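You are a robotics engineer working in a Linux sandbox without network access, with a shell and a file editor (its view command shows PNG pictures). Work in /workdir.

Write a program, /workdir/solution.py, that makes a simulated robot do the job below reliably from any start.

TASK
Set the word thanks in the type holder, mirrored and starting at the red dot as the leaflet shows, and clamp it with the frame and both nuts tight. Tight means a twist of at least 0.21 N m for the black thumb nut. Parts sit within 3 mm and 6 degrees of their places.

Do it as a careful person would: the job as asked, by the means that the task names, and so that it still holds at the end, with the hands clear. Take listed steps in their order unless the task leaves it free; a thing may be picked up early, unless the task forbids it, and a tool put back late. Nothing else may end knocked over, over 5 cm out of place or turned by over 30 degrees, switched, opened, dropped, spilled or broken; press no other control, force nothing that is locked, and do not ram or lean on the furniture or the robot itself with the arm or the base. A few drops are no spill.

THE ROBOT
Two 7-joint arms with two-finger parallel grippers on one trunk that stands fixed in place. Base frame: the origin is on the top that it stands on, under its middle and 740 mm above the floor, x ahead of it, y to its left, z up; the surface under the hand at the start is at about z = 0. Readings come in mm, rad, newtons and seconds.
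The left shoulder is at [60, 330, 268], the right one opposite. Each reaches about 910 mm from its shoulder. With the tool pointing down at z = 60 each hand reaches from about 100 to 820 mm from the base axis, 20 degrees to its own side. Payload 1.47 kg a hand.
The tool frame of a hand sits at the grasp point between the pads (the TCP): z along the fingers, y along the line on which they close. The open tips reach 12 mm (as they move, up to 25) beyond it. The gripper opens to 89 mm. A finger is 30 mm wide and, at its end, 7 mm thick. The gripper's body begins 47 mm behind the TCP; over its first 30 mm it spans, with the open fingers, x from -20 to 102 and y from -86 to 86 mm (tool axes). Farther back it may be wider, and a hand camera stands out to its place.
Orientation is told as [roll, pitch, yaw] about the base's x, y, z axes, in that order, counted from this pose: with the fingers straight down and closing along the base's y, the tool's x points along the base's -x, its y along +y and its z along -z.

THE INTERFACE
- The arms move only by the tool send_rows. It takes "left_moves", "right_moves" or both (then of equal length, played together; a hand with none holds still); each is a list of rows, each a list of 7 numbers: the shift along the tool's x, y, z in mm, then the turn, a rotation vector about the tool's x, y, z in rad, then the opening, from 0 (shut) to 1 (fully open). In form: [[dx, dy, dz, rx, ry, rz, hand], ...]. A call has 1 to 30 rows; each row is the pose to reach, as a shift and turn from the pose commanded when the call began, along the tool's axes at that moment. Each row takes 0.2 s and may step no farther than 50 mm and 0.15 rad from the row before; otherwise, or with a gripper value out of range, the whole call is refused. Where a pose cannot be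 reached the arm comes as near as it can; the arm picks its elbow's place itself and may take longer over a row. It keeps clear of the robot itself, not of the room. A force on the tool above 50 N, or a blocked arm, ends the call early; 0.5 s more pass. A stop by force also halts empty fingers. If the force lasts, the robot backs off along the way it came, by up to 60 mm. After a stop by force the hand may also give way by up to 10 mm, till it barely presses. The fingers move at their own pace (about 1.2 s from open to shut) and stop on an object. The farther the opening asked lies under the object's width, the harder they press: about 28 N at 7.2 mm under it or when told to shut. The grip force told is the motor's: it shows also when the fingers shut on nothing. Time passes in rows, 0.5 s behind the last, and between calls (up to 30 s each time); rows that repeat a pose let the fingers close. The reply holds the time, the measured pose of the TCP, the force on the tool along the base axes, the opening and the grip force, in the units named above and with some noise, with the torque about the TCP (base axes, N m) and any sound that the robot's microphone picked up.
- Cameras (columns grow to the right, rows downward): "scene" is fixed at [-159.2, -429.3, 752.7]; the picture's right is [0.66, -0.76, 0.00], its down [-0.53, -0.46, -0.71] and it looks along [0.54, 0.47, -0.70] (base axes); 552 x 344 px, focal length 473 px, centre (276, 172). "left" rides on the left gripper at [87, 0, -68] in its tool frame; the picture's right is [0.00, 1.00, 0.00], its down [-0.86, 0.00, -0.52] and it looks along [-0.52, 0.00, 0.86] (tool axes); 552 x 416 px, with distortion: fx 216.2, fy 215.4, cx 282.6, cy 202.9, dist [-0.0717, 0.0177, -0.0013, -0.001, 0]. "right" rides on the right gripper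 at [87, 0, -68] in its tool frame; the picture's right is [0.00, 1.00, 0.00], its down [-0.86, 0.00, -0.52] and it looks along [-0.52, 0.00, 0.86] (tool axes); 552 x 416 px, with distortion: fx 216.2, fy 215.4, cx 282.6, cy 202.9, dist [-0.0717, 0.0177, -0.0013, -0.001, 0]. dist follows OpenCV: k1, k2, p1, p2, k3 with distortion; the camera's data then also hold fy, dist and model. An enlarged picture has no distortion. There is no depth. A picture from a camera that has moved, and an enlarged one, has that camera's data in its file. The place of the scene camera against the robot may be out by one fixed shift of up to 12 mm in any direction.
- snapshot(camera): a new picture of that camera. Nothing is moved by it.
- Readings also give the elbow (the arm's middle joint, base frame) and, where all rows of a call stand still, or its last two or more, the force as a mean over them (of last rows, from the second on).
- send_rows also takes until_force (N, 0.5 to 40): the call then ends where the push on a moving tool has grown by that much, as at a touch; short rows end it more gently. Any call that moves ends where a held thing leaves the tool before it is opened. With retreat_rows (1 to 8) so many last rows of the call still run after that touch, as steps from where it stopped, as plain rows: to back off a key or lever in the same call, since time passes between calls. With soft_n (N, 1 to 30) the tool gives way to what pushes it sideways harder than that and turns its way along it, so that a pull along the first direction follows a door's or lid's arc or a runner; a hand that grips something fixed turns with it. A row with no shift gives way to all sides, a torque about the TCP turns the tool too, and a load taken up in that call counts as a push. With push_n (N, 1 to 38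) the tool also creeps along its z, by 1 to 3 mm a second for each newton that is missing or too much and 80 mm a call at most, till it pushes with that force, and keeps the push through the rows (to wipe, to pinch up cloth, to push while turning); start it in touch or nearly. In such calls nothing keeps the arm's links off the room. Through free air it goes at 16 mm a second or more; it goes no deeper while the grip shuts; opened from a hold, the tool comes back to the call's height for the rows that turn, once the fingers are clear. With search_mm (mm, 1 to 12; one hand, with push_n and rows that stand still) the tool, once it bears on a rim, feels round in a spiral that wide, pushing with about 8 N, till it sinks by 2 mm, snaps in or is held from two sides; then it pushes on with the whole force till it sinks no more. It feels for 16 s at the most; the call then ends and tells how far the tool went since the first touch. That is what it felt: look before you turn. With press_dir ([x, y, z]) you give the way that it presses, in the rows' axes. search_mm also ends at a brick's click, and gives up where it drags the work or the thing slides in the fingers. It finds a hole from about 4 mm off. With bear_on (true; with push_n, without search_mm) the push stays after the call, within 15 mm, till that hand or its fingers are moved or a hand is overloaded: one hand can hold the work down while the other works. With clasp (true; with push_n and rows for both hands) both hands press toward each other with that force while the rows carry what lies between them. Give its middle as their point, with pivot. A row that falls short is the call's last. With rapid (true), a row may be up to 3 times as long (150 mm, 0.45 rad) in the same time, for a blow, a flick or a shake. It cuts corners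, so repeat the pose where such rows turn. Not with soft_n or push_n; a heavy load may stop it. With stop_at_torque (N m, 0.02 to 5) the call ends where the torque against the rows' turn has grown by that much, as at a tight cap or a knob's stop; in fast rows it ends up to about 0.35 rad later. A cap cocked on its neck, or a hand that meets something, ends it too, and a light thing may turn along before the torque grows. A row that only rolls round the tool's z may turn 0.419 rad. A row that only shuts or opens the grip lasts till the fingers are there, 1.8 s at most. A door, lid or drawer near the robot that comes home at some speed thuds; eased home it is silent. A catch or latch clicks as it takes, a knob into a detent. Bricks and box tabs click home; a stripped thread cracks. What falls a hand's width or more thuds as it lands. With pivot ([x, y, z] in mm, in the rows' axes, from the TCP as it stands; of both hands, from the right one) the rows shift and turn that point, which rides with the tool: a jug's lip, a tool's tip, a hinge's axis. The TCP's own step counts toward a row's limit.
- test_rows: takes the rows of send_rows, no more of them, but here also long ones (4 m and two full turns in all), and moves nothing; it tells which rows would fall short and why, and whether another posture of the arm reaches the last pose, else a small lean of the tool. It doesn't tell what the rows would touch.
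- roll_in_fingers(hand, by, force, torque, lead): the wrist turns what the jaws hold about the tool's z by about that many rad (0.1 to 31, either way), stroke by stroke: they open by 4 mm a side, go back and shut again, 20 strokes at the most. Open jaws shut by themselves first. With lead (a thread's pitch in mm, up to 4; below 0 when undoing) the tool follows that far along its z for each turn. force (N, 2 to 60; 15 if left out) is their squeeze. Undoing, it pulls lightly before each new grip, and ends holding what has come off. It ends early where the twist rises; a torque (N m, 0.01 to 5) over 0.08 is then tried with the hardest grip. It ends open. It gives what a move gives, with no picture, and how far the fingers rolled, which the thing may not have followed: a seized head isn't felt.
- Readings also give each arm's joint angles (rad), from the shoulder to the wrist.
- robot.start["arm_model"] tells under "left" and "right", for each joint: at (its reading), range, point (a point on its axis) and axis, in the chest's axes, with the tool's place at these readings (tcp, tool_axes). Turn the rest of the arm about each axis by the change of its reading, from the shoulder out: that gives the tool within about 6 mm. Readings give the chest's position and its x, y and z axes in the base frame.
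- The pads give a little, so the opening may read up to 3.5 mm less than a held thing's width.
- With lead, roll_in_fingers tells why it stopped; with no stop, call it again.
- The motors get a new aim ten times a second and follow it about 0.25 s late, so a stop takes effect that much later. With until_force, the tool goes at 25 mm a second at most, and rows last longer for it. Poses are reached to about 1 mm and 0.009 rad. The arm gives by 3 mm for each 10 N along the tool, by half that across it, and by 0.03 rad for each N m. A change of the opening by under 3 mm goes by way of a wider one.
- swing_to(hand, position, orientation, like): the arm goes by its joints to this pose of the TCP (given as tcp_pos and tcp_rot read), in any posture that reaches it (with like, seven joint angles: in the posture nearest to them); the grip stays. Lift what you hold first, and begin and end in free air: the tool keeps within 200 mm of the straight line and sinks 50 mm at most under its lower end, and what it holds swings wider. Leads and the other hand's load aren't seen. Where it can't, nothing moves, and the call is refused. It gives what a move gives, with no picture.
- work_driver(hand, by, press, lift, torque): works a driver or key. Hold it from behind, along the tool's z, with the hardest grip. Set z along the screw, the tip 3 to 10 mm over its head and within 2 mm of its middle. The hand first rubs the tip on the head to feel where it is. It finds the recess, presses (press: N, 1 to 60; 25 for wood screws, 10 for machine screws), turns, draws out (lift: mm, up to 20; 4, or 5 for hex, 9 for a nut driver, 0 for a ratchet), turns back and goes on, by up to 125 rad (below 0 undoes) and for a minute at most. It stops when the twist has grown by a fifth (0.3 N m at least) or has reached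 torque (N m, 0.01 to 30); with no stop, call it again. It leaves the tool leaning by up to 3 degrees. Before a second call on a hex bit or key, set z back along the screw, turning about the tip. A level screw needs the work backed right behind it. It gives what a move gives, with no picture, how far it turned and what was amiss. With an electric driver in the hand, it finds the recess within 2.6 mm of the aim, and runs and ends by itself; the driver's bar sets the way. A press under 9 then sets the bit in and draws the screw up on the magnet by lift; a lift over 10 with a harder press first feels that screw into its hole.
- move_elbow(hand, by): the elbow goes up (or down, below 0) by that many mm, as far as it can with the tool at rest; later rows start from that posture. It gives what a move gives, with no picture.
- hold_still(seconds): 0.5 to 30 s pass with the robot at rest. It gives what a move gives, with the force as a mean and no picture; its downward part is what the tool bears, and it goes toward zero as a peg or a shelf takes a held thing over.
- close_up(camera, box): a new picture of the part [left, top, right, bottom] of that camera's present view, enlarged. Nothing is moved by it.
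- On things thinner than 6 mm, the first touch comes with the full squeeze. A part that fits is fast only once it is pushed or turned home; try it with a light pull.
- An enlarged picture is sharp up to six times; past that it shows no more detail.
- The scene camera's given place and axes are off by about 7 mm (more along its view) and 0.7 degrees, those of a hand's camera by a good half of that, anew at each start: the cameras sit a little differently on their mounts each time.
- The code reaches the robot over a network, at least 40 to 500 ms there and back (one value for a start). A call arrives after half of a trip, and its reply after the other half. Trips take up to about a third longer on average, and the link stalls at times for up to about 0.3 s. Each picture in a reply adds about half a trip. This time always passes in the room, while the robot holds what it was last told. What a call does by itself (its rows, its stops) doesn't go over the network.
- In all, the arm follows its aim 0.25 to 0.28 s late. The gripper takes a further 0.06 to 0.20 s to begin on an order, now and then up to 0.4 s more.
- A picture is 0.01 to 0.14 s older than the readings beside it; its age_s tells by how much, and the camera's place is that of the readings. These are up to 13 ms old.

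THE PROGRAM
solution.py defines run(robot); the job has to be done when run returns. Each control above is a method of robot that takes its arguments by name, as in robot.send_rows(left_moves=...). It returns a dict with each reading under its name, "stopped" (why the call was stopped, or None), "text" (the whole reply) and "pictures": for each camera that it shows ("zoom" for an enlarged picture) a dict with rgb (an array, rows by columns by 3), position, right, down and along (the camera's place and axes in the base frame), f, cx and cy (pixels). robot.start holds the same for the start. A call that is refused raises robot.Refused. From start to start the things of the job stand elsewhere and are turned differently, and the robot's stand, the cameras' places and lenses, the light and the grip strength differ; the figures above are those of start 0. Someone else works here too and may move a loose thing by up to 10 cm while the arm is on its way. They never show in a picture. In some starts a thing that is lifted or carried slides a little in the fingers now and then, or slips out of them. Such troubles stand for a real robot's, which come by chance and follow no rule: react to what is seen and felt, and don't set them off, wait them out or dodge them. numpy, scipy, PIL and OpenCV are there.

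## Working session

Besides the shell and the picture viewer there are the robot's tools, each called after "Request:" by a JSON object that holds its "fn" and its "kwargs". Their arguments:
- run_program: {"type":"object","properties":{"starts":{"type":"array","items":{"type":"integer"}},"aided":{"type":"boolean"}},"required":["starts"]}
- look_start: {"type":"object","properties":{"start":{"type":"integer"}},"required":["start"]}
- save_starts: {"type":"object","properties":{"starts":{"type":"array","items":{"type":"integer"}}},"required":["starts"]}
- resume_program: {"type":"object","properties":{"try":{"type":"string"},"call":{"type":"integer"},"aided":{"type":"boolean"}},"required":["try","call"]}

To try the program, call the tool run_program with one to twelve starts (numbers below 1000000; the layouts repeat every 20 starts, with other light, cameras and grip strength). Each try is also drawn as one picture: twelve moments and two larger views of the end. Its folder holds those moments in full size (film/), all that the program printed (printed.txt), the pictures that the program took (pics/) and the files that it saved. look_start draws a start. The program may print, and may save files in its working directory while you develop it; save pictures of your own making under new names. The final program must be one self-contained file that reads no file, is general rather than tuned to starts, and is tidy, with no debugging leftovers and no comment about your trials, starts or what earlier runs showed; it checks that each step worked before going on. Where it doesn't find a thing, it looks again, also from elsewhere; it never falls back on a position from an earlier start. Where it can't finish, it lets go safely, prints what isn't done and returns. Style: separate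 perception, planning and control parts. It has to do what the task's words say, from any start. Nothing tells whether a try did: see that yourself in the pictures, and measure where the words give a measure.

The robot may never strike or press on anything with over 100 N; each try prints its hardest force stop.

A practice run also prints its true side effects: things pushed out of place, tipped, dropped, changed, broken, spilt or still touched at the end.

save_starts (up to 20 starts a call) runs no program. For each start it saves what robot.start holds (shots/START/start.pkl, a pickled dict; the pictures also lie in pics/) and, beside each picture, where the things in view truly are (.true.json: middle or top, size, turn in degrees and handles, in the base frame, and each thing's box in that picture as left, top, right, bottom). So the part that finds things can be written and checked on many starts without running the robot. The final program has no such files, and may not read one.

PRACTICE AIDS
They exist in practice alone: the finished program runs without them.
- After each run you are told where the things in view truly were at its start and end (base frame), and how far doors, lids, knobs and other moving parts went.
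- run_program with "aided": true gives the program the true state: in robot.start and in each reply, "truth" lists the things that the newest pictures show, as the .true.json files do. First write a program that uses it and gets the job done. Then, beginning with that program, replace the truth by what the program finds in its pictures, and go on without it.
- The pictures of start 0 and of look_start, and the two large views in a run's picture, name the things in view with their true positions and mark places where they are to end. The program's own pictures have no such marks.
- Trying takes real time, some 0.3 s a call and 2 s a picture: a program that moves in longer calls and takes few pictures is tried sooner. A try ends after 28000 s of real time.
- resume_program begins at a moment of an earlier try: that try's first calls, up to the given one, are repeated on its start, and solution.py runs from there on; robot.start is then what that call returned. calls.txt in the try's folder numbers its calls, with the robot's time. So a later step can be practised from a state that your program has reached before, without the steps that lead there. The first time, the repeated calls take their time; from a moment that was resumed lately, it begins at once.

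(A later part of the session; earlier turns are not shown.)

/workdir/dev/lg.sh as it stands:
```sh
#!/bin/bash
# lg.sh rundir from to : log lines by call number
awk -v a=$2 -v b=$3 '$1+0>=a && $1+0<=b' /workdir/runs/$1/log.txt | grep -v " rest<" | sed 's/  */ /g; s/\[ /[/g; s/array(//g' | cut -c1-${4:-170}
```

Request:
{"fn": "run_program", "kwargs": {"starts": [0,3,10,6,11,15,18,19], "aided": true}}

```text
start 0: the program ran to its end; ended at 1046 s after 518 calls; force stops 0; side effects: none; picture: runs/053_start0/film.png
truly, at the start (base frame, mm): type holder middle [322.0, 4.0, 30.0], turned -88.0 degrees; letter t type middle [357.0, 155.0, 25.0], turned 7.0 degrees; letter h type middle [266.0, -173.0, 25.0], turned 129.0 degrees; letter a type middle [288.0, 214.0, 25.0], turned 137.0 degrees; letter n type middle [331.0, -203.0, 25.0], turned 18.0 degrees; letter k type middle [422.0, 245.0, 25.0], turned -11.0 degrees; letter s type middle [221.0, 236.0, 25.0], turned -110.0 degrees; blue clamp frame middle [447.0, 8.0, 21.0], turned -88.0 degrees; black thumb nut middle [398.0, -148.0, 15.0], turned 16.0 degrees; black thumb nut middle [408.0, -269.0, 15.0], turned -13.0 degrees; type project board middle [362.0, 5.0, 9.0], turned -88.0 degrees; leaflet middle [639.0, -3.0, 133.0], turned -90.0 degrees
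truly, at the end (base frame, mm): type holder middle [322.0, 4.0, 30.0], turned -88.0 degrees; letter t type middle [323.0, -49.0, 37.0], turned -88.0 degrees; letter h type middle [323.0, -28.0, 37.0], turned 92.0 degrees; letter a type middle [322.0, -5.0, 37.0], turned -88.0 degrees; letter n type middle [321.0, 17.0, 37.0], turned 92.0 degrees; letter k type middle [321.0, 37.0, 37.0], turned -88.0 degrees; letter s type middle [321.0, 55.0, 37.0], turned 92.0 degrees; blue clamp frame middle [322.0, 4.0, 35.0], turned -89.0 degrees; black thumb nut middle [398.0, -148.0, 15.0], turned 16.0 degrees; black thumb nut middle [408.0, -269.0, 15.0], turned -13.0 degrees; type project board middle [362.0, 5.0, 9.0], turned -88.0 degrees; leaflet middle [639.0, -3.0, 133.0], turned -90.0 degrees
Setback: the letter H has slipped out of the fingers.
Setback: the frame has slipped out of the fingers.
Setback: the frame has slipped out of the fingers.
CRASH KeyboardInterrupt('frame seated after 3 drops')

start 3: the program ran to its end; ended at 1591 s after 856 calls; force stops 1, the hardest at 50 N; side effects: none; picture: runs/053_start3/film.png
truly, at the start (base frame, mm): type holder middle [230.0, -10.0, 30.0], turned -90.0 degrees; letter t type middle [281.0, 154.0, 25.0], turned -48.0 degrees; letter h type middle [254.0, -197.0, 25.0], turned -131.0 degrees; letter a type middle [136.0, 112.0, 25.0], turned -57.0 degrees; letter n type middle [206.0, -339.0, 11.0], turned -76.0 degrees; letter k type middle [287.0, 261.0, 25.0], turned 37.0 degrees; letter s type middle [193.0, 227.0, 25.0], turned -22.0 degrees; blue clamp frame middle [355.0, -10.0, 21.0], turned -90.0 degrees; black thumb nut middle [300.0, -195.0, 15.0], turned 90.0 degrees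; black thumb nut middle [280.0, -387.0, 7.0], turned -124.0 degrees; leaflet middle [538.0, -53.0, 133.0], turned -89.0 degrees; type project board middle [270.0, -10.0, 9.0], turned -90.0 degrees
truly, at the end (base frame, mm): type holder middle [230.0, -10.0, 30.0], turned -90.0 degrees; letter t type middle [230.0, -63.0, 37.0], turned -90.0 degrees; letter h type middle [230.0, -42.0, 37.0], turned 90.0 degrees; letter a type middle [230.0, -19.0, 37.0], turned -90.0 degrees; letter n type middle [230.0, 3.0, 37.0], turned -90.0 degrees; letter k type middle [230.0, 24.0, 37.0], turned -90.0 degrees; letter s type middle [230.0, 42.0, 37.0], turned 90.0 degrees; blue clamp frame middle [229.0, -9.0, 35.0], turned 90.0 degrees; black thumb nut middle [300.0, -195.0, 15.0], turned 90.0 degrees; black thumb nut middle [280.0, -387.0, 7.0], turned -124.0 degrees; type project board middle [270.0, -10.0, 9.0], turned -90.0 degrees; leaflet middle [538.0, -53.0, 133.0], turned -89.0 degrees
Setback: the letter H is no longer where it was.
Setback: the letter K has slipped out of the fingers.
Setback: the frame has slipped out of the fingers.
Setback: the frame has slipped out of the fingers.
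CRASH KeyboardInterrupt('frame seated after 3 drops')

start 10: the program ran to its end; ended at 798 s after 534 calls; force stops 0; side effects: none; picture: runs/053_start10/film.png
truly, at the start (base frame, mm): type holder middle [280.0, 90.0, 30.0], turned -90.0 degrees; letter t type middle [316.0, 335.0, 25.0], turned -166.0 degrees; letter h type middle [205.0, -86.0, 25.0], turned 92.0 degrees; letter a type middle [248.0, 315.0, 25.0], turned 98.0 degrees; letter n type middle [248.0, -178.0, 25.0], turned -4.0 degrees; letter k type middle [386.0, 443.0, 17.0], turned -111.0 degrees; letter s type middle [212.0, 372.0, 25.0], turned -32.0 degrees; blue clamp frame middle [405.0, 90.0, 21.0], turned -90.0 degrees; black thumb nut middle [350.0, -35.0, 15.0], turned -70.0 degrees; black thumb nut middle [373.0, -195.0, 15.0], turned 10.0 degrees; leaflet middle [584.0, 17.0, 133.0], turned -88.0 degrees; type project board middle [320.0, 90.0, 9.0], turned -90.0 degrees
truly, at the end (base frame, mm): type holder middle [280.0, 90.0, 30.0], turned -90.0 degrees; letter t type middle [279.0, 37.0, 37.0], turned -90.0 degrees; letter h type middle [280.0, 58.0, 37.0], turned -90.0 degrees; letter a type middle [280.0, 81.0, 37.0], turned -90.0 degrees; letter n type middle [280.0, 103.0, 37.0], turned 90.0 degrees; letter k type middle [280.0, 123.0, 37.0], turned -90.0 degrees; letter s type middle [280.0, 142.0, 37.0], turned -90.0 degrees; blue clamp frame middle [280.0, 89.0, 35.0], turned -90.0 degrees; black thumb nut middle [350.0, -35.0, 15.0], turned -70.0 degrees; black thumb nut middle [373.0, -195.0, 15.0], turned 10.0 degrees; type project board middle [320.0, 90.0, 9.0], turned -90.0 degrees; leaflet middle [584.0, 17.0, 133.0],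 turned -88.0 degrees
Setback: the letter N has slipped out of the fingers.
Setback: the frame has slipped out of the fingers.
Setback: the frame has slipped out of the fingers.
CRASH KeyboardInterrupt('frame seated after 3 drops')

start 6: the program ran to its end; ended at 1734 s after 1152 calls; force stops 0; side effects: none; picture: runs/053_start6/film.png
truly, at the start (base frame, mm): type holder middle [244.0, 63.0, 30.0], turned 105.0 degrees; letter t type middle [345.0, 127.0, 25.0], turned -102.0 degrees; letter h type middle [144.0, -124.0, 12.0], turned -9.0 degrees; letter a type middle [189.0, 241.0, 25.0], turned 134.0 degrees; letter n type middle [273.0, -252.0, 25.0], turned 76.0 degrees; letter k type middle [375.0, 299.0, 25.0], turned 38.0 degrees; letter s type middle [308.0, 311.0, 25.0], turned -174.0 degrees; blue clamp frame middle [405.0, 40.0, 21.0], turned -90.0 degrees; black thumb nut middle [350.0, -58.0, 15.0], turned 90.0 degrees; black thumb nut middle [338.0, -179.0, 15.0], turned 148.0 degrees; type project board middle [320.0, 40.0, 9.0], turned -90.0 degrees; leaflet middle [585.0, 40.0, 133.0], turned -90.0 degrees
truly, at the end (base frame, mm): type holder middle [244.0, 63.0, 30.0], turned 105.0 degrees; letter t type middle [230.0, 114.0, 37.0], turned 105.0 degrees; letter h type middle [236.0, 94.0, 37.0], turned 105.0 degrees; letter a type middle [242.0, 71.0, 37.0], turned 105.0 degrees; letter n type middle [244.0, 49.0, 41.0], turned 105.0 degrees; letter k type middle [253.0, 30.0, 37.0], turned 105.0 degrees; letter s type middle [258.0, 13.0, 37.0], turned 105.0 degrees; blue clamp frame middle [410.0, 261.0, 11.0], turned 90.0 degrees; black thumb nut middle [350.0, -58.0, 15.0], turned 90.0 degrees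; black thumb nut middle [338.0, -179.0, 15.0], turned 148.0 degrees
Setback: the letter N has slipped out of the fingers.
Setback: the letter N has slipped out of the fingers.
Setback: the frame has slipped out of the fingers.
Setback: the frame has slipped out of the fingers.
Setback: the frame has slipped out of the fingers.
Setback: the frame does not go over the letters.
Setback: the frame does not go over the letters.
Setback: the frame does not go over the letters.
Setback: the frame has slipped out of the fingers.
Setback: the fingers met something on their way.
Setback: the frame has slipped out of the fingers.
Setback: the frame has slipped out of the fingers.
Setback: the frame does not go over the letters.
Not done: the frame is not in its place; the nut is not in its place; the nut is not in it

start 11: the program ran to its end; ended at 1075 s after 593 calls; force stops 0; side effects: none; picture: runs/053_start11/film.png
truly, at the start (base frame, mm): type holder middle [263.0, -64.0, 30.0], turned -136.0 degrees; letter t type middle [349.0, 184.0, 25.0], turned -145.0 degrees; letter h type middle [273.0, -205.0, 25.0], turned -136.0 degrees; letter a type middle [255.0, 135.0, 25.0], turned -77.0 degrees; letter n type middle [222.0, -244.0, 25.0], turned -24.0 degrees; letter k type middle [357.0, 319.0, 17.0], turned 15.0 degrees; letter s type middle [236.0, 208.0, 25.0], turned 164.0 degrees; blue clamp frame middle [440.0, -14.0, 21.0], turned -91.0 degrees; black thumb nut middle [383.0, -198.0, 15.0], turned 89.0 degrees; black thumb nut middle [407.0, -273.0, 15.0], turned 89.0 degrees; leaflet middle [631.0, 70.0, 133.0], turned -90.0 degrees; type project board middle [356.0, -13.0, 9.0], turned -91.0 degrees
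truly, at the end (base frame, mm): type holder middle [263.0, -64.0, 30.0], turned -136.0 degrees; letter t type middle [225.0, -101.0, 37.0], turned -136.0 degrees; letter h type middle [240.0, -86.0, 37.0], turned -136.0 degrees; letter a type middle [257.0, -70.0, 37.0], turned -136.0 degrees; letter n type middle [272.0, -55.0, 37.0], turned 44.0 degrees; letter k type middle [287.0, -41.0, 37.0], turned -136.0 degrees; letter s type middle [300.0, -28.0, 37.0], turned -136.0 degrees; blue clamp frame middle [263.0, -63.0, 35.0], turned 44.0 degrees; black thumb nut middle [383.0, -198.0, 15.0], turned 89.0 degrees; black thumb nut middle [407.0, -273.0, 15.0], turned 89.0 degrees; type project board middle [355.0, -13.0, 9.0], turned -91.0 degrees; leaflet middle [631.0, 70.0, 133.0], turned -90.0 degrees
Setback: the letter T is no longer where it was.
Setback: the letter K has slipped out of the fingers.
Setback: the frame has slipped out of the fingers.
Setback: the frame has slipped out of the fingers.
CRASH KeyboardInterrupt('frame seated after 3 drops')

start 15: the program ran to its end; ended at 1011 s after 678 calls; force stops 0; side effects: none; picture: runs/053_start15/film.png
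truly, at the start (base frame, mm): type holder middle [280.0, 40.0, 30.0], turned -90.0 degrees; letter t type middle [341.0, 167.0, 25.0], turned 50.0 degrees; letter h type middle [320.0, -125.0, 25.0], turned 30.0 degrees; letter a type middle [218.0, 233.0, 25.0], turned 28.0 degrees; letter n type middle [324.0, -335.0, 17.0], turned -125.0 degrees; letter k type middle [377.0, 290.0, 25.0], turned -63.0 degrees; letter s type middle [195.0, 306.0, 25.0], turned 92.0 degrees; blue clamp frame middle [405.0, 40.0, 21.0], turned -90.0 degrees; black thumb nut middle [378.0, -165.0, 15.0], turned 163.0 degrees; black thumb nut middle [373.0, -270.0, 11.0], turned 50.0 degrees; leaflet middle [584.0, 78.0, 133.0], turned -89.0 degrees; type project board middle [320.0, 40.0, 9.0], turned -90.0 degrees
truly, at the end (base frame, mm): type holder middle [280.0, 39.0, 30.0], turned -90.0 degrees; letter t type middle [280.0, -14.0, 37.0], turned -90.0 degrees; letter h type middle [280.0, 7.0, 37.0], turned 90.0 degrees; letter a type middle [281.0, 31.0, 37.0], turned -90.0 degrees; letter n type middle [280.0, 52.0, 37.0], turned -90.0 degrees; letter k type middle [280.0, 73.0, 37.0], turned -90.0 degrees; letter s type middle [280.0, 91.0, 37.0], turned 90.0 degrees; blue clamp frame middle [280.0, 40.0, 35.0], turned 90.0 degrees; black thumb nut middle [378.0, -165.0, 15.0], turned 163.0 degrees; black thumb nut middle [373.0, -270.0, 11.0], turned 49.0 degrees; type project board middle [320.0, 40.0, 9.0], turned -90.0 degrees; leaflet middle [584.0, 78.0, 133.0], turned -89.0 degrees
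Setback: the letter A has slipped out of the fingers.
Setback: the letter A has slipped out of the fingers.
Setback: the letter S has slipped out of the fingers.
Setback: the frame has slipped out of the fingers.
Setback: the frame has slipped out of the fingers.
CRASH KeyboardInterrupt('frame seated after 3 drops')

start 18: the program ran to its end; ended at 2021 s after 1319 calls; force stops 0; side effects: none; picture: runs/053_start18/film.png
truly, at the start (base frame, mm): type holder middle [220.0, -23.0, 30.0], turned 87.0 degrees; letter t type middle [290.0, 184.0, 25.0], turned -172.0 degrees; letter h type middle [177.0, -216.0, 25.0], turned 45.0 degrees; letter a type middle [183.0, 211.0, 25.0], turned -169.0 degrees; letter n type middle [227.0, -340.0, 17.0], turned 164.0 degrees; letter k type middle [288.0, 283.0, 25.0], turned 83.0 degrees; letter s type middle [97.0, 234.0, 8.0], turned -162.0 degrees; blue clamp frame middle [355.0, -10.0, 21.0], turned -90.0 degrees; black thumb nut middle [297.0, -154.0, 15.0], turned 147.0 degrees; black thumb nut middle [313.0, -244.0, 15.0], turned 108.0 degrees; leaflet middle [538.0, -62.0, 133.0], turned -89.0 degrees; type project board middle [270.0, -10.0, 9.0], turned -90.0 degrees
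truly, at the end (base frame, mm): type holder middle [220.0, -23.0, 30.0], turned 87.0 degrees; letter t type middle [223.0, 30.0, 37.0], turned 87.0 degrees; letter h type middle [222.0, 9.0, 37.0], turned -93.0 degrees; letter a type middle [221.0, -14.0, 37.0], turned 87.0 degrees; letter n type middle [219.0, -36.0, 37.0], turned -93.0 degrees; letter k type middle [221.0, -57.0, 41.0], turned 87.0 degrees; letter s type middle [218.0, -75.0, 37.0], turned -93.0 degrees; blue clamp frame middle [240.0, 171.0, 11.0], turned -30.0 degrees; black thumb nut middle [297.0, -154.0, 15.0], turned 147.0 degrees; black thumb nut middle [313.0, -244.0, 15.0], turned 108.0 degrees; type project board middle [270.0, -10.0, 9.0], turned -90.0 degrees; leaflet middle [538.0, -62.0, 133.0], turned -89.0 degrees
Setback: the letter K has slipped out of the fingers.
Setback: the frame has slipped out of the fingers.
Setback: the frame has slipped out of the fingers.
Setback: the frame does not go over the letters.
Setback: the frame does not go over the letters.
Setback: the frame does not go over the letters.
Setback: the frame does not go over the letters.
Setback: the frame does not go over the letters.
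Setback: the frame does not go over the letters.
CRASH KeyboardInterrupt('dev time limit')

start 19: the program ran to its end; ended at 1202 s after 734 calls; force stops 0; side effects: none; picture: runs/053_start19/film.png
truly, at the start (base frame, mm): type holder middle [182.0, 84.0, 30.0], turned 50.0 degrees; letter t type middle [324.0, 294.0, 25.0], turned 125.0 degrees; letter h type middle [106.0, -69.0, 21.0], turned 117.0 degrees; letter a type middle [137.0, 229.0, 25.0], turned -58.0 degrees; letter n type middle [116.0, -154.0, 23.0], turned -100.0 degrees; letter k type middle [272.0, 363.0, 25.0], turned 102.0 degrees; letter s type middle [172.0, 349.0, 25.0], turned -171.0 degrees; blue clamp frame middle [355.0, 90.0, 21.0], turned -90.0 degrees; black thumb nut middle [265.0, -104.0, 15.0], turned 86.0 degrees; black thumb nut middle [241.0, -201.0, 15.0], turned 167.0 degrees; leaflet middle [542.0, 100.0, 133.0], turned -90.0 degrees; type project board middle [270.0, 90.0, 9.0], turned -90.0 degrees
truly, at the end (base frame, mm): type holder middle [182.0, 84.0, 29.0], turned 50.0 degrees; letter t type middle [217.0, 124.0, 37.0], turned 50.0 degrees; letter h type middle [203.0, 109.0, 37.0], turned 50.0 degrees; letter a type middle [188.0, 91.0, 37.0], turned 50.0 degrees; letter n type middle [174.0, 75.0, 37.0], turned -130.0 degrees; letter k type middle [160.0, 59.0, 37.0], turned 50.0 degrees; letter s type middle [149.0, 45.0, 37.0], turned 50.0 degrees; blue clamp frame middle [183.0, 85.0, 34.0], turned -130.0 degrees; black thumb nut middle [265.0, -104.0, 15.0], turned 86.0 degrees; black thumb nut middle [241.0, -201.0, 15.0], turned 167.0 degrees; type project board middle [270.0, 90.0, 9.0], turned -90.0 degrees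; leaflet middle [542.0, 100.0, 133.0], turned -90.0 degrees
Setback: the letter A has slipped out of the fingers.
CRASH KeyboardInterrupt('frame seated after 1 drops')
```

```bash
cd /workdir; for s in 6 18; do echo == $s; n=$(grep "inject frame" runs/053_start$s/log.txt | head -1 | cut -d' ' -f1); m=$(grep "does not go" runs/053_start$s/log.txt | head -1 | cut -d' ' -f1); dev/lg.sh 053_start$s $n $m 150 | grep -E "PLAN|SETB|TRUTH letter|<pick|genexpr|drag" | grep -v "feel<pick\|set_gap" | head -48; done; echo == 3; grep -n -B6 -A6 -E "force.*(50|above|limit)|stop" runs/053_start3/log.txt | grep -v "touch$" | grep -E -B5 -A4 "stopped|50 N" | cut -c1-260 | head -50
```

```text
== 6
315 SETBACK inject frame [-10.3 -15.4 72. ]
318 SETBACK the frame has slipped out of the fingers
335 PLAN frame [301.1 68.2 10.5] left cost 2.04 w 10.0 weak 0.78 tooltilt 0 ([409.6, 261.5, 8. ]), 0) cpu 2.0
349 525 move<pick l [309.1 101.4 54.9] F [0.1 0.7 -0.2] Tz 0.01 gap 9.7 27.5 
362 PLAN frame [409.1 261.6 10.4] left cost 1.38 w 44.0 weak 0.30 tooltilt 0 None cpu 0.1
375 565 move<pick l [408.9 261.2 55. ] F [0.8 -0.1 -0.7] Tz 0.0 gap 44.2 27.7 
377 SETBACK the frame has slipped out of the fingers
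393 PLAN frame [332.5 144.4 32.7] left cost 0.65 w 44.0 weak 0.00 tooltilt 11 None cpu 0.2
406 610 move<pick l [335.4 145. 71.6] F [-0.2 -0.7 -0.9] Tz 0.02 gap 44.2 27.9 
408 SETBACK inject frame [5.1 -14.2 72.7]
411 SETBACK the frame has slipped out of the fingers
427 PLAN frame [279.1 80.7 31.1] left cost 1.84 w 10.0 weak 0.56 tooltilt 24 ([409.6, 261.5, 8. ]), 0) cpu 2.1
434 PLAN frame [278.7 79.2 21.5] left cost 3.73 w 0 weak 0.00 tooltilt 10 ([316.1, 89.6, 19.4]), 30) cpu 18.7
440 682 move<drag l [284.5 82.2 56.6] F [0.5 0.2 -0.4] Tz 0.01 gap 0.0 23.0 
441 686 feel<drag l [284.7 81.7 43.6] F [0.2 -0.6 1.2] Tz -0.04 gap 0.0 23.0 stopped in row 16 (left hand): touch
442 689 press<drag l [323. 91.6 32.6] F [-5.1 -1. 5. ] Tz 0.01 gap 0.0 22.5 
443 691 move<drag l [336.1 95.9 99.7] F [-0.1 -0.7 0.3] Tz -0.01 gap 0.0 22.9 
445 PLAN frame [316. 90. 11.3] left cost 1.49 w 44.0 weak 0.30 tooltilt 2 None cpu 0.2
458 709 move<pick l [316. 89.9 54.6] F [0. 0. -1.] Tz 0.01 gap 44.4 28.2 
525 SETBACK the frame does not go over the letters
== 18
465 SETBACK inject frame [5.2 -14.9 70.4]
468 SETBACK the frame has slipped out of the fingers
487 PLAN frame [249.6 -17.1 34.2] left cost 2.29 w 5.0 weak 0.61 tooltilt 32 ([299.6, 169.4, 22.1]), 40) cpu 42.0
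506 880 move<pick l [235.6 -104.6 78.3] F [-0.4 0. -0.5] Tz 0.01 gap 4.7 26.6 
552 PLAN frame [300.2 155.9 10.2] left cost 1.72 w 44.0 weak 0.30 tooltilt 0 None cpu 0.2
566 955 move<pick l [299.4 156.3 54.9] F [-0.4 0.1 -1.7] Tz -0.02 gap 44.0 27.1 
569 SETBACK inject frame [5.9 -19.1 69.8]
572 SETBACK the frame has slipped out of the fingers
590 PLAN frame [287. -11.4 10.6] right cost 2.16 w 10.0 weak 0.78 tooltilt 0 ([239.6, 171. , 8. ]), 0) cpu 2.0
608 1016 move<pick r [304.7 -10.3 54.9] F [-0.4 0. -0.9] Tz 0.02 gap 9.8 27.3 
621 PLAN frame [239.3 170.1 10.2] right cost 1.74 w 44.0 weak 0.30 tooltilt 0 None cpu 0.1
638 1055 move<pick r [240.5 169.3 53.5] F [0.3 -0.2 -1. ] Tz 0.01 gap 44.1 27.9 
706 SETBACK the frame does not go over the letters
== 3
737-707   SEE inspect frame 0.89 [256.7 -20.4  23.5  33.6  33.8  85.1] tilt 43.2 cpu 0.4 ('err', array([-0.6, -0.4,  0.3]))
738-708 1324 set_gap<drag l [302.9 -21.3 113.7] F [-0.4  0.2  1.2] Tz 0.01 gap 0.1 21.1  
739-709 1326 move<drag l [268.9 -20.5  59.3] F [ 0.3  0.2 -0.6] Tz 0.03 gap 0.1 20.9  
740-710 1331 feel<drag l [270.  -19.8  42.5] F [0.5 0.6 1. ] Tz 0.01 gap 0.1 20.9  
741-711 TRUTH blue clamp frame [273. -21.  18.] yaw -90.0 tilt 20
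742:711 1334 press<drag l [289.  -21.   40.2] F [0.3 0.2 1.9] Tz -0.03 gap 0.1 0.0  stops so far: 1, the hardest at 50 N | stopped in row 12 (left hand): the force on the tool passed its limit at 50 N (the readings are from after the stop)
743:712 1335 move<drag l [317.  -19.6 104.2] F [-0.2  0.1 -0.5] Tz -0.01 gap 0.1 0.0  stops so far: 1, the hardest at 50 N
744:713 1337 rest<look l [316.6 -19.6 103.7] F [0.1 0.  0.1] Tz 0.0 gap 0.1 0.0  stops so far: 1, the hardest at 50 N
745-714   SEE inspect frame 0.34 [279.5 -23.4  27.5  29.2  29.2  89.1] tilt 37.1 cpu 2.6 ('err', array([ 8. , -2.4, 11.5]))
746:715 1344 follow<travel l [323.1   9.4 154.5] F [0.4 0.1 0.3] Tz 0.01 gap 0.1 0.0  stops so far: 1, the hardest at 50 N
747:716 1346 follow<travel l [322.4  46.7 203.3] F [-1.1 -0.6  0.8] Tz 0.02 gap 0.1 0.0  stops so far: 1, the hardest at 50 N
748:717 1349 follow<travel l [315.8  86.  243.9] F [-0.2 -0.1  0.3] Tz 0.01 gap 0.1 0.0  stops so far: 1, the hardest at 50 N
749:718 1351 follow<travel l [304.5 126.8 277.6] F [-0.5  0.  -0.8] Tz -0.02 gap 0.1 0.0  stops so far: 1, the hardest at 50 N
750:719 1353 follow<travel l [290.5 161.1 298.7] F [0.2 0.1 0.1] Tz 0.0 gap 0.1 0.0  stops so far: 1, the hardest at 50 N
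751:720 1356 set_gap<survey l [290.7 161.1 298.7] F [-0.4  0.5  0.5] Tz 0.01 gap 88.9 0.1  stops so far: 1, the hardest at 50 N
752:721 1359 travel<survey r [ 192.8 -433.8  234.8] F [-0.8 -0.6 -0.4] Tz -0.03 gap 89.0 0.0 [-0.   2.8  0.1] stops so far: 1, the hardest at 50 N
753:722 1362 travel<survey r [ 134.4 -250.4  315.1] F [-0.6  0.   0.9] Tz -0.02 gap 89.0 0.1 [ 0.   2.6 -0.8] stops so far: 1, the hardest at 50 N
754:723 1364 travel<survey r [ 290.2 -160.2  299.7] F [-1.   0.4 -0.3] Tz 0.03 gap 89.0 0.0 [ 0.   2.4 -0.9] stops so far: 1, the hardest at 50 N
755:724 1365 rest<overview l [290.6 161.  298.7] F [-0.6 -0.2  0.6] Tz -0.02 gap 88.9 0.1  stops so far: 1, the hardest at 50 N
756:726 1366 rest<overview r [ 290.  -160.3  299.8] F [0.2 0.3 0.6] Tz 0.01 gap 89.0 0.0  stops so far: 1, the hardest at 50 N
757-728   SEE measure holder 0.82 [-1.4  1.2 -0.1  0.   0.  -0.3] tilt 0.0 cpu 0.1 ('err', array([0.1, 1.3, 1. ]))
758-729   SEE measure holder 0.80 [ 1.6  1.3 -0.1 -0.   0.1 -0.1] tilt 0.1 cpu 0.1 ('err', array([ 0.2, -1.6,  1. ]))
759-730   SEE look_in_seat frame 0.00 [ 1.  -3.3 24.   0.  -0.  -0. ] tilt 0.0 cpu 0.2
760-731   SEE look_in_seat frame 0.00 [ 1.8 -3.2 24.  -0.  -0.   0.2] tilt 0.0 cpu 0.2
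761-732   SEE inspect frame 0.80 [272.3 -22.3  12.7  14.1  15.1  89.1] tilt 18.6 cpu 0.3 ('err', array([ 0.1, -1.2, -2.9]))
762-733   SEE find_small_things nut 0.85 [ 280.1 -390.    -0.1   -0.    -0.    11.1] tilt 0.0 cpu 0.1 ('err', array([ 0.1, -3. , -0.1]))
763-734   SEE find_small_things nut 0.88 [ 300.3 -196.6    7.7   -0.     0.    15. ] tilt 0.0 cpu 0.1 ('err', array([ 0.3, -1.6, -0.3]))
764-734 PLAN frame [273.1 -22.2  15.1] right cost 4.04 w 0 weak 0.00 tooltilt 2 (array([292.3, -22.3,  12.7]), 19) cpu 13.0
765:735 1391 travel<park l [133.9 249.8 315. ] F [-0.4  0.2 -0.1] Tz 0.0 gap 88.9 0.1 [ 0.   2.6 -0.8] stops so far: 1, the hardest at 50 N
766:736 1394 travel<park l [177.2 448.4 234.6] F [-0.4  0.4  0.2] Tz -0.01 gap 88.9 0.0 [-0.   2.8  0.6] stops so far: 1, the hardest at 50 N
767:737 1395 travel<park l [217.5 517.6 220.4] F [0.5 0.1 0.8] Tz 0.0 gap 88.9 0.0 [-0.   2.7  0.5] stops so far: 1, the hardest at 50 N
768:738 1397 set_gap<approach r [ 290.1 -160.2  299.6] F [ 0.  -1.   0.1] Tz 0.01 gap 9.5 0.0  stops so far: 1, the hardest at 50 N
769:739 1399 travel<approach r [272.1 -20.7 113.2] F [-0.2  0.   0.2] Tz -0.01 gap 9.5 0.0 [ 0.   2.5 -0.6] stops so far: 1, the hardest at 50 N
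770:740 1400 rest<look r [272.3 -20.8 113.6] F [ 0.4  0.2 -0.4] Tz 0.01 gap 9.5 0.1  stops so far: 1, the hardest at 50 N
771-741   SEE inspect frame 0.93 [272.6 -21.   15.8  14.9  15.3  89.1] tilt 19.2 cpu 0.3 ('err', array([ 0.5, -0. ,  0.1]))
772:742 1402 set_gap<drag r [272.3 -20.8 113.5] F [ 0.6 -0.2 -0.2] Tz -0.04 gap 0.0 23.0  stops so far: 1, the hardest at 50 N
773:743 1404 move<drag r [275.1 -20.3  54. ] F [-0.6  0.6 -0.7] Tz 0.0 gap 0.0 22.8  stops so far: 1, the hardest at 50 N
775:745 1411 press<drag r [295.4 -21.5  38.9] F [-0.7 -0.4  5. ] Tz 0.02 gap 0.0 22.6  stops so far: 1, the hardest at 50 N
776:746 1412 move<drag r [293.7 -21.  108. ] F [0.2 0.1 0.7] Tz 0.01 gap 0.0 23.4  stops so far: 1, the hardest at 50 N
777:747 1414 rest<look r [293.9 -21.1 107.6] F [-0.5 -0.2 -0.1] Tz -0.01 gap 0.0 22.1  stops so far: 1, the hardest at 50 N
778-748   SEE inspect frame 0.91 [275.1 -20.6  16.2  13.2  13.9  89.3] tilt 17.3 cpu 0.3 ('err', array([0.8, 0.4, 1.6]))
779-748 PLAN frame [275.8 -20.6  18.6] right cost 2.35 w 11.0 weak 0.33 tooltilt 2 (array([221.4, 191.1,  13.7]), 15) cpu 5.9
780:749 1422 set_gap<approach r [293.9 -21.1 107.5] F [0.  0.5 0.2] Tz -0.02 gap 21.1 0.0  stops so far: 1, the hardest at 50 N
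781:750 1423 move<travel r [293.8 -21.  109.5] F [ 0.3 -0.5  0.6] Tz 0.04 gap 21.1 0.0  stops so far: 1, the hardest at 50 N
782:751 1424 travel<approach r [295.4 -20.3 110.4] F [0.2 0.3 0. ] Tz -0.01 gap 21.1 0.1 [ 0.   2.5 -0.7] stops so far: 1, the hardest at 50 N
783:752 1425 move<travel r [295.5 -20.1 105. ] F [-0.4  0.6  0.1] Tz 0.0 gap 21.1 0.0  stops so far: 1, the hardest at 50 N
784:753 1426 rest<look r [295.7 -20.2 105.1] F [-0.2 -0.2  0.2] Tz 0.04 gap 21.1 0.1  stops so far: 1, the hardest at 50 N
785-754   SEE inspect frame 0.92 [274.8 -20.7  15.6  13.7  14.   89.2] tilt 17.6 cpu 0.4 ('err', array([0.5, 0.3, 0.9]))
786:755 1430 feel<reach_in r [295.3 -20.5  62.9] F [-0.1 -0.2  0.1] Tz 0.0 gap 21.1 0.2  stops so far: 1, the hardest at 50 N
787:756 1431 rest<trim r [295.3 -20.3  63.2] F [-0.2 -0.6 -0.8] Tz 0.0 gap 21.1 0.1  stops so far: 1, the hardest at 50 N
```

```bash
cd /workdir; ls; cat dev/build.sh; wc -l src/*.py
```

```text
bak
dev
pics
runs
shots
solution.py
src
start0
#!/bin/bash
# build.sh [extra dev files]  (no args: final build)
cd /workdir; cat src/*.py "$@" > solution.py; python3 -c "import solution" && wc -l solution.py; rm -rf __pycache__
   111 src/a_base.py
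   338 src/b_shapes.py
   555 src/c_see.py
   102 src/d_arm.py
   423 src/e_plan.py
   166 src/f_hand.py
   510 src/g_job.py
  2205 total
```

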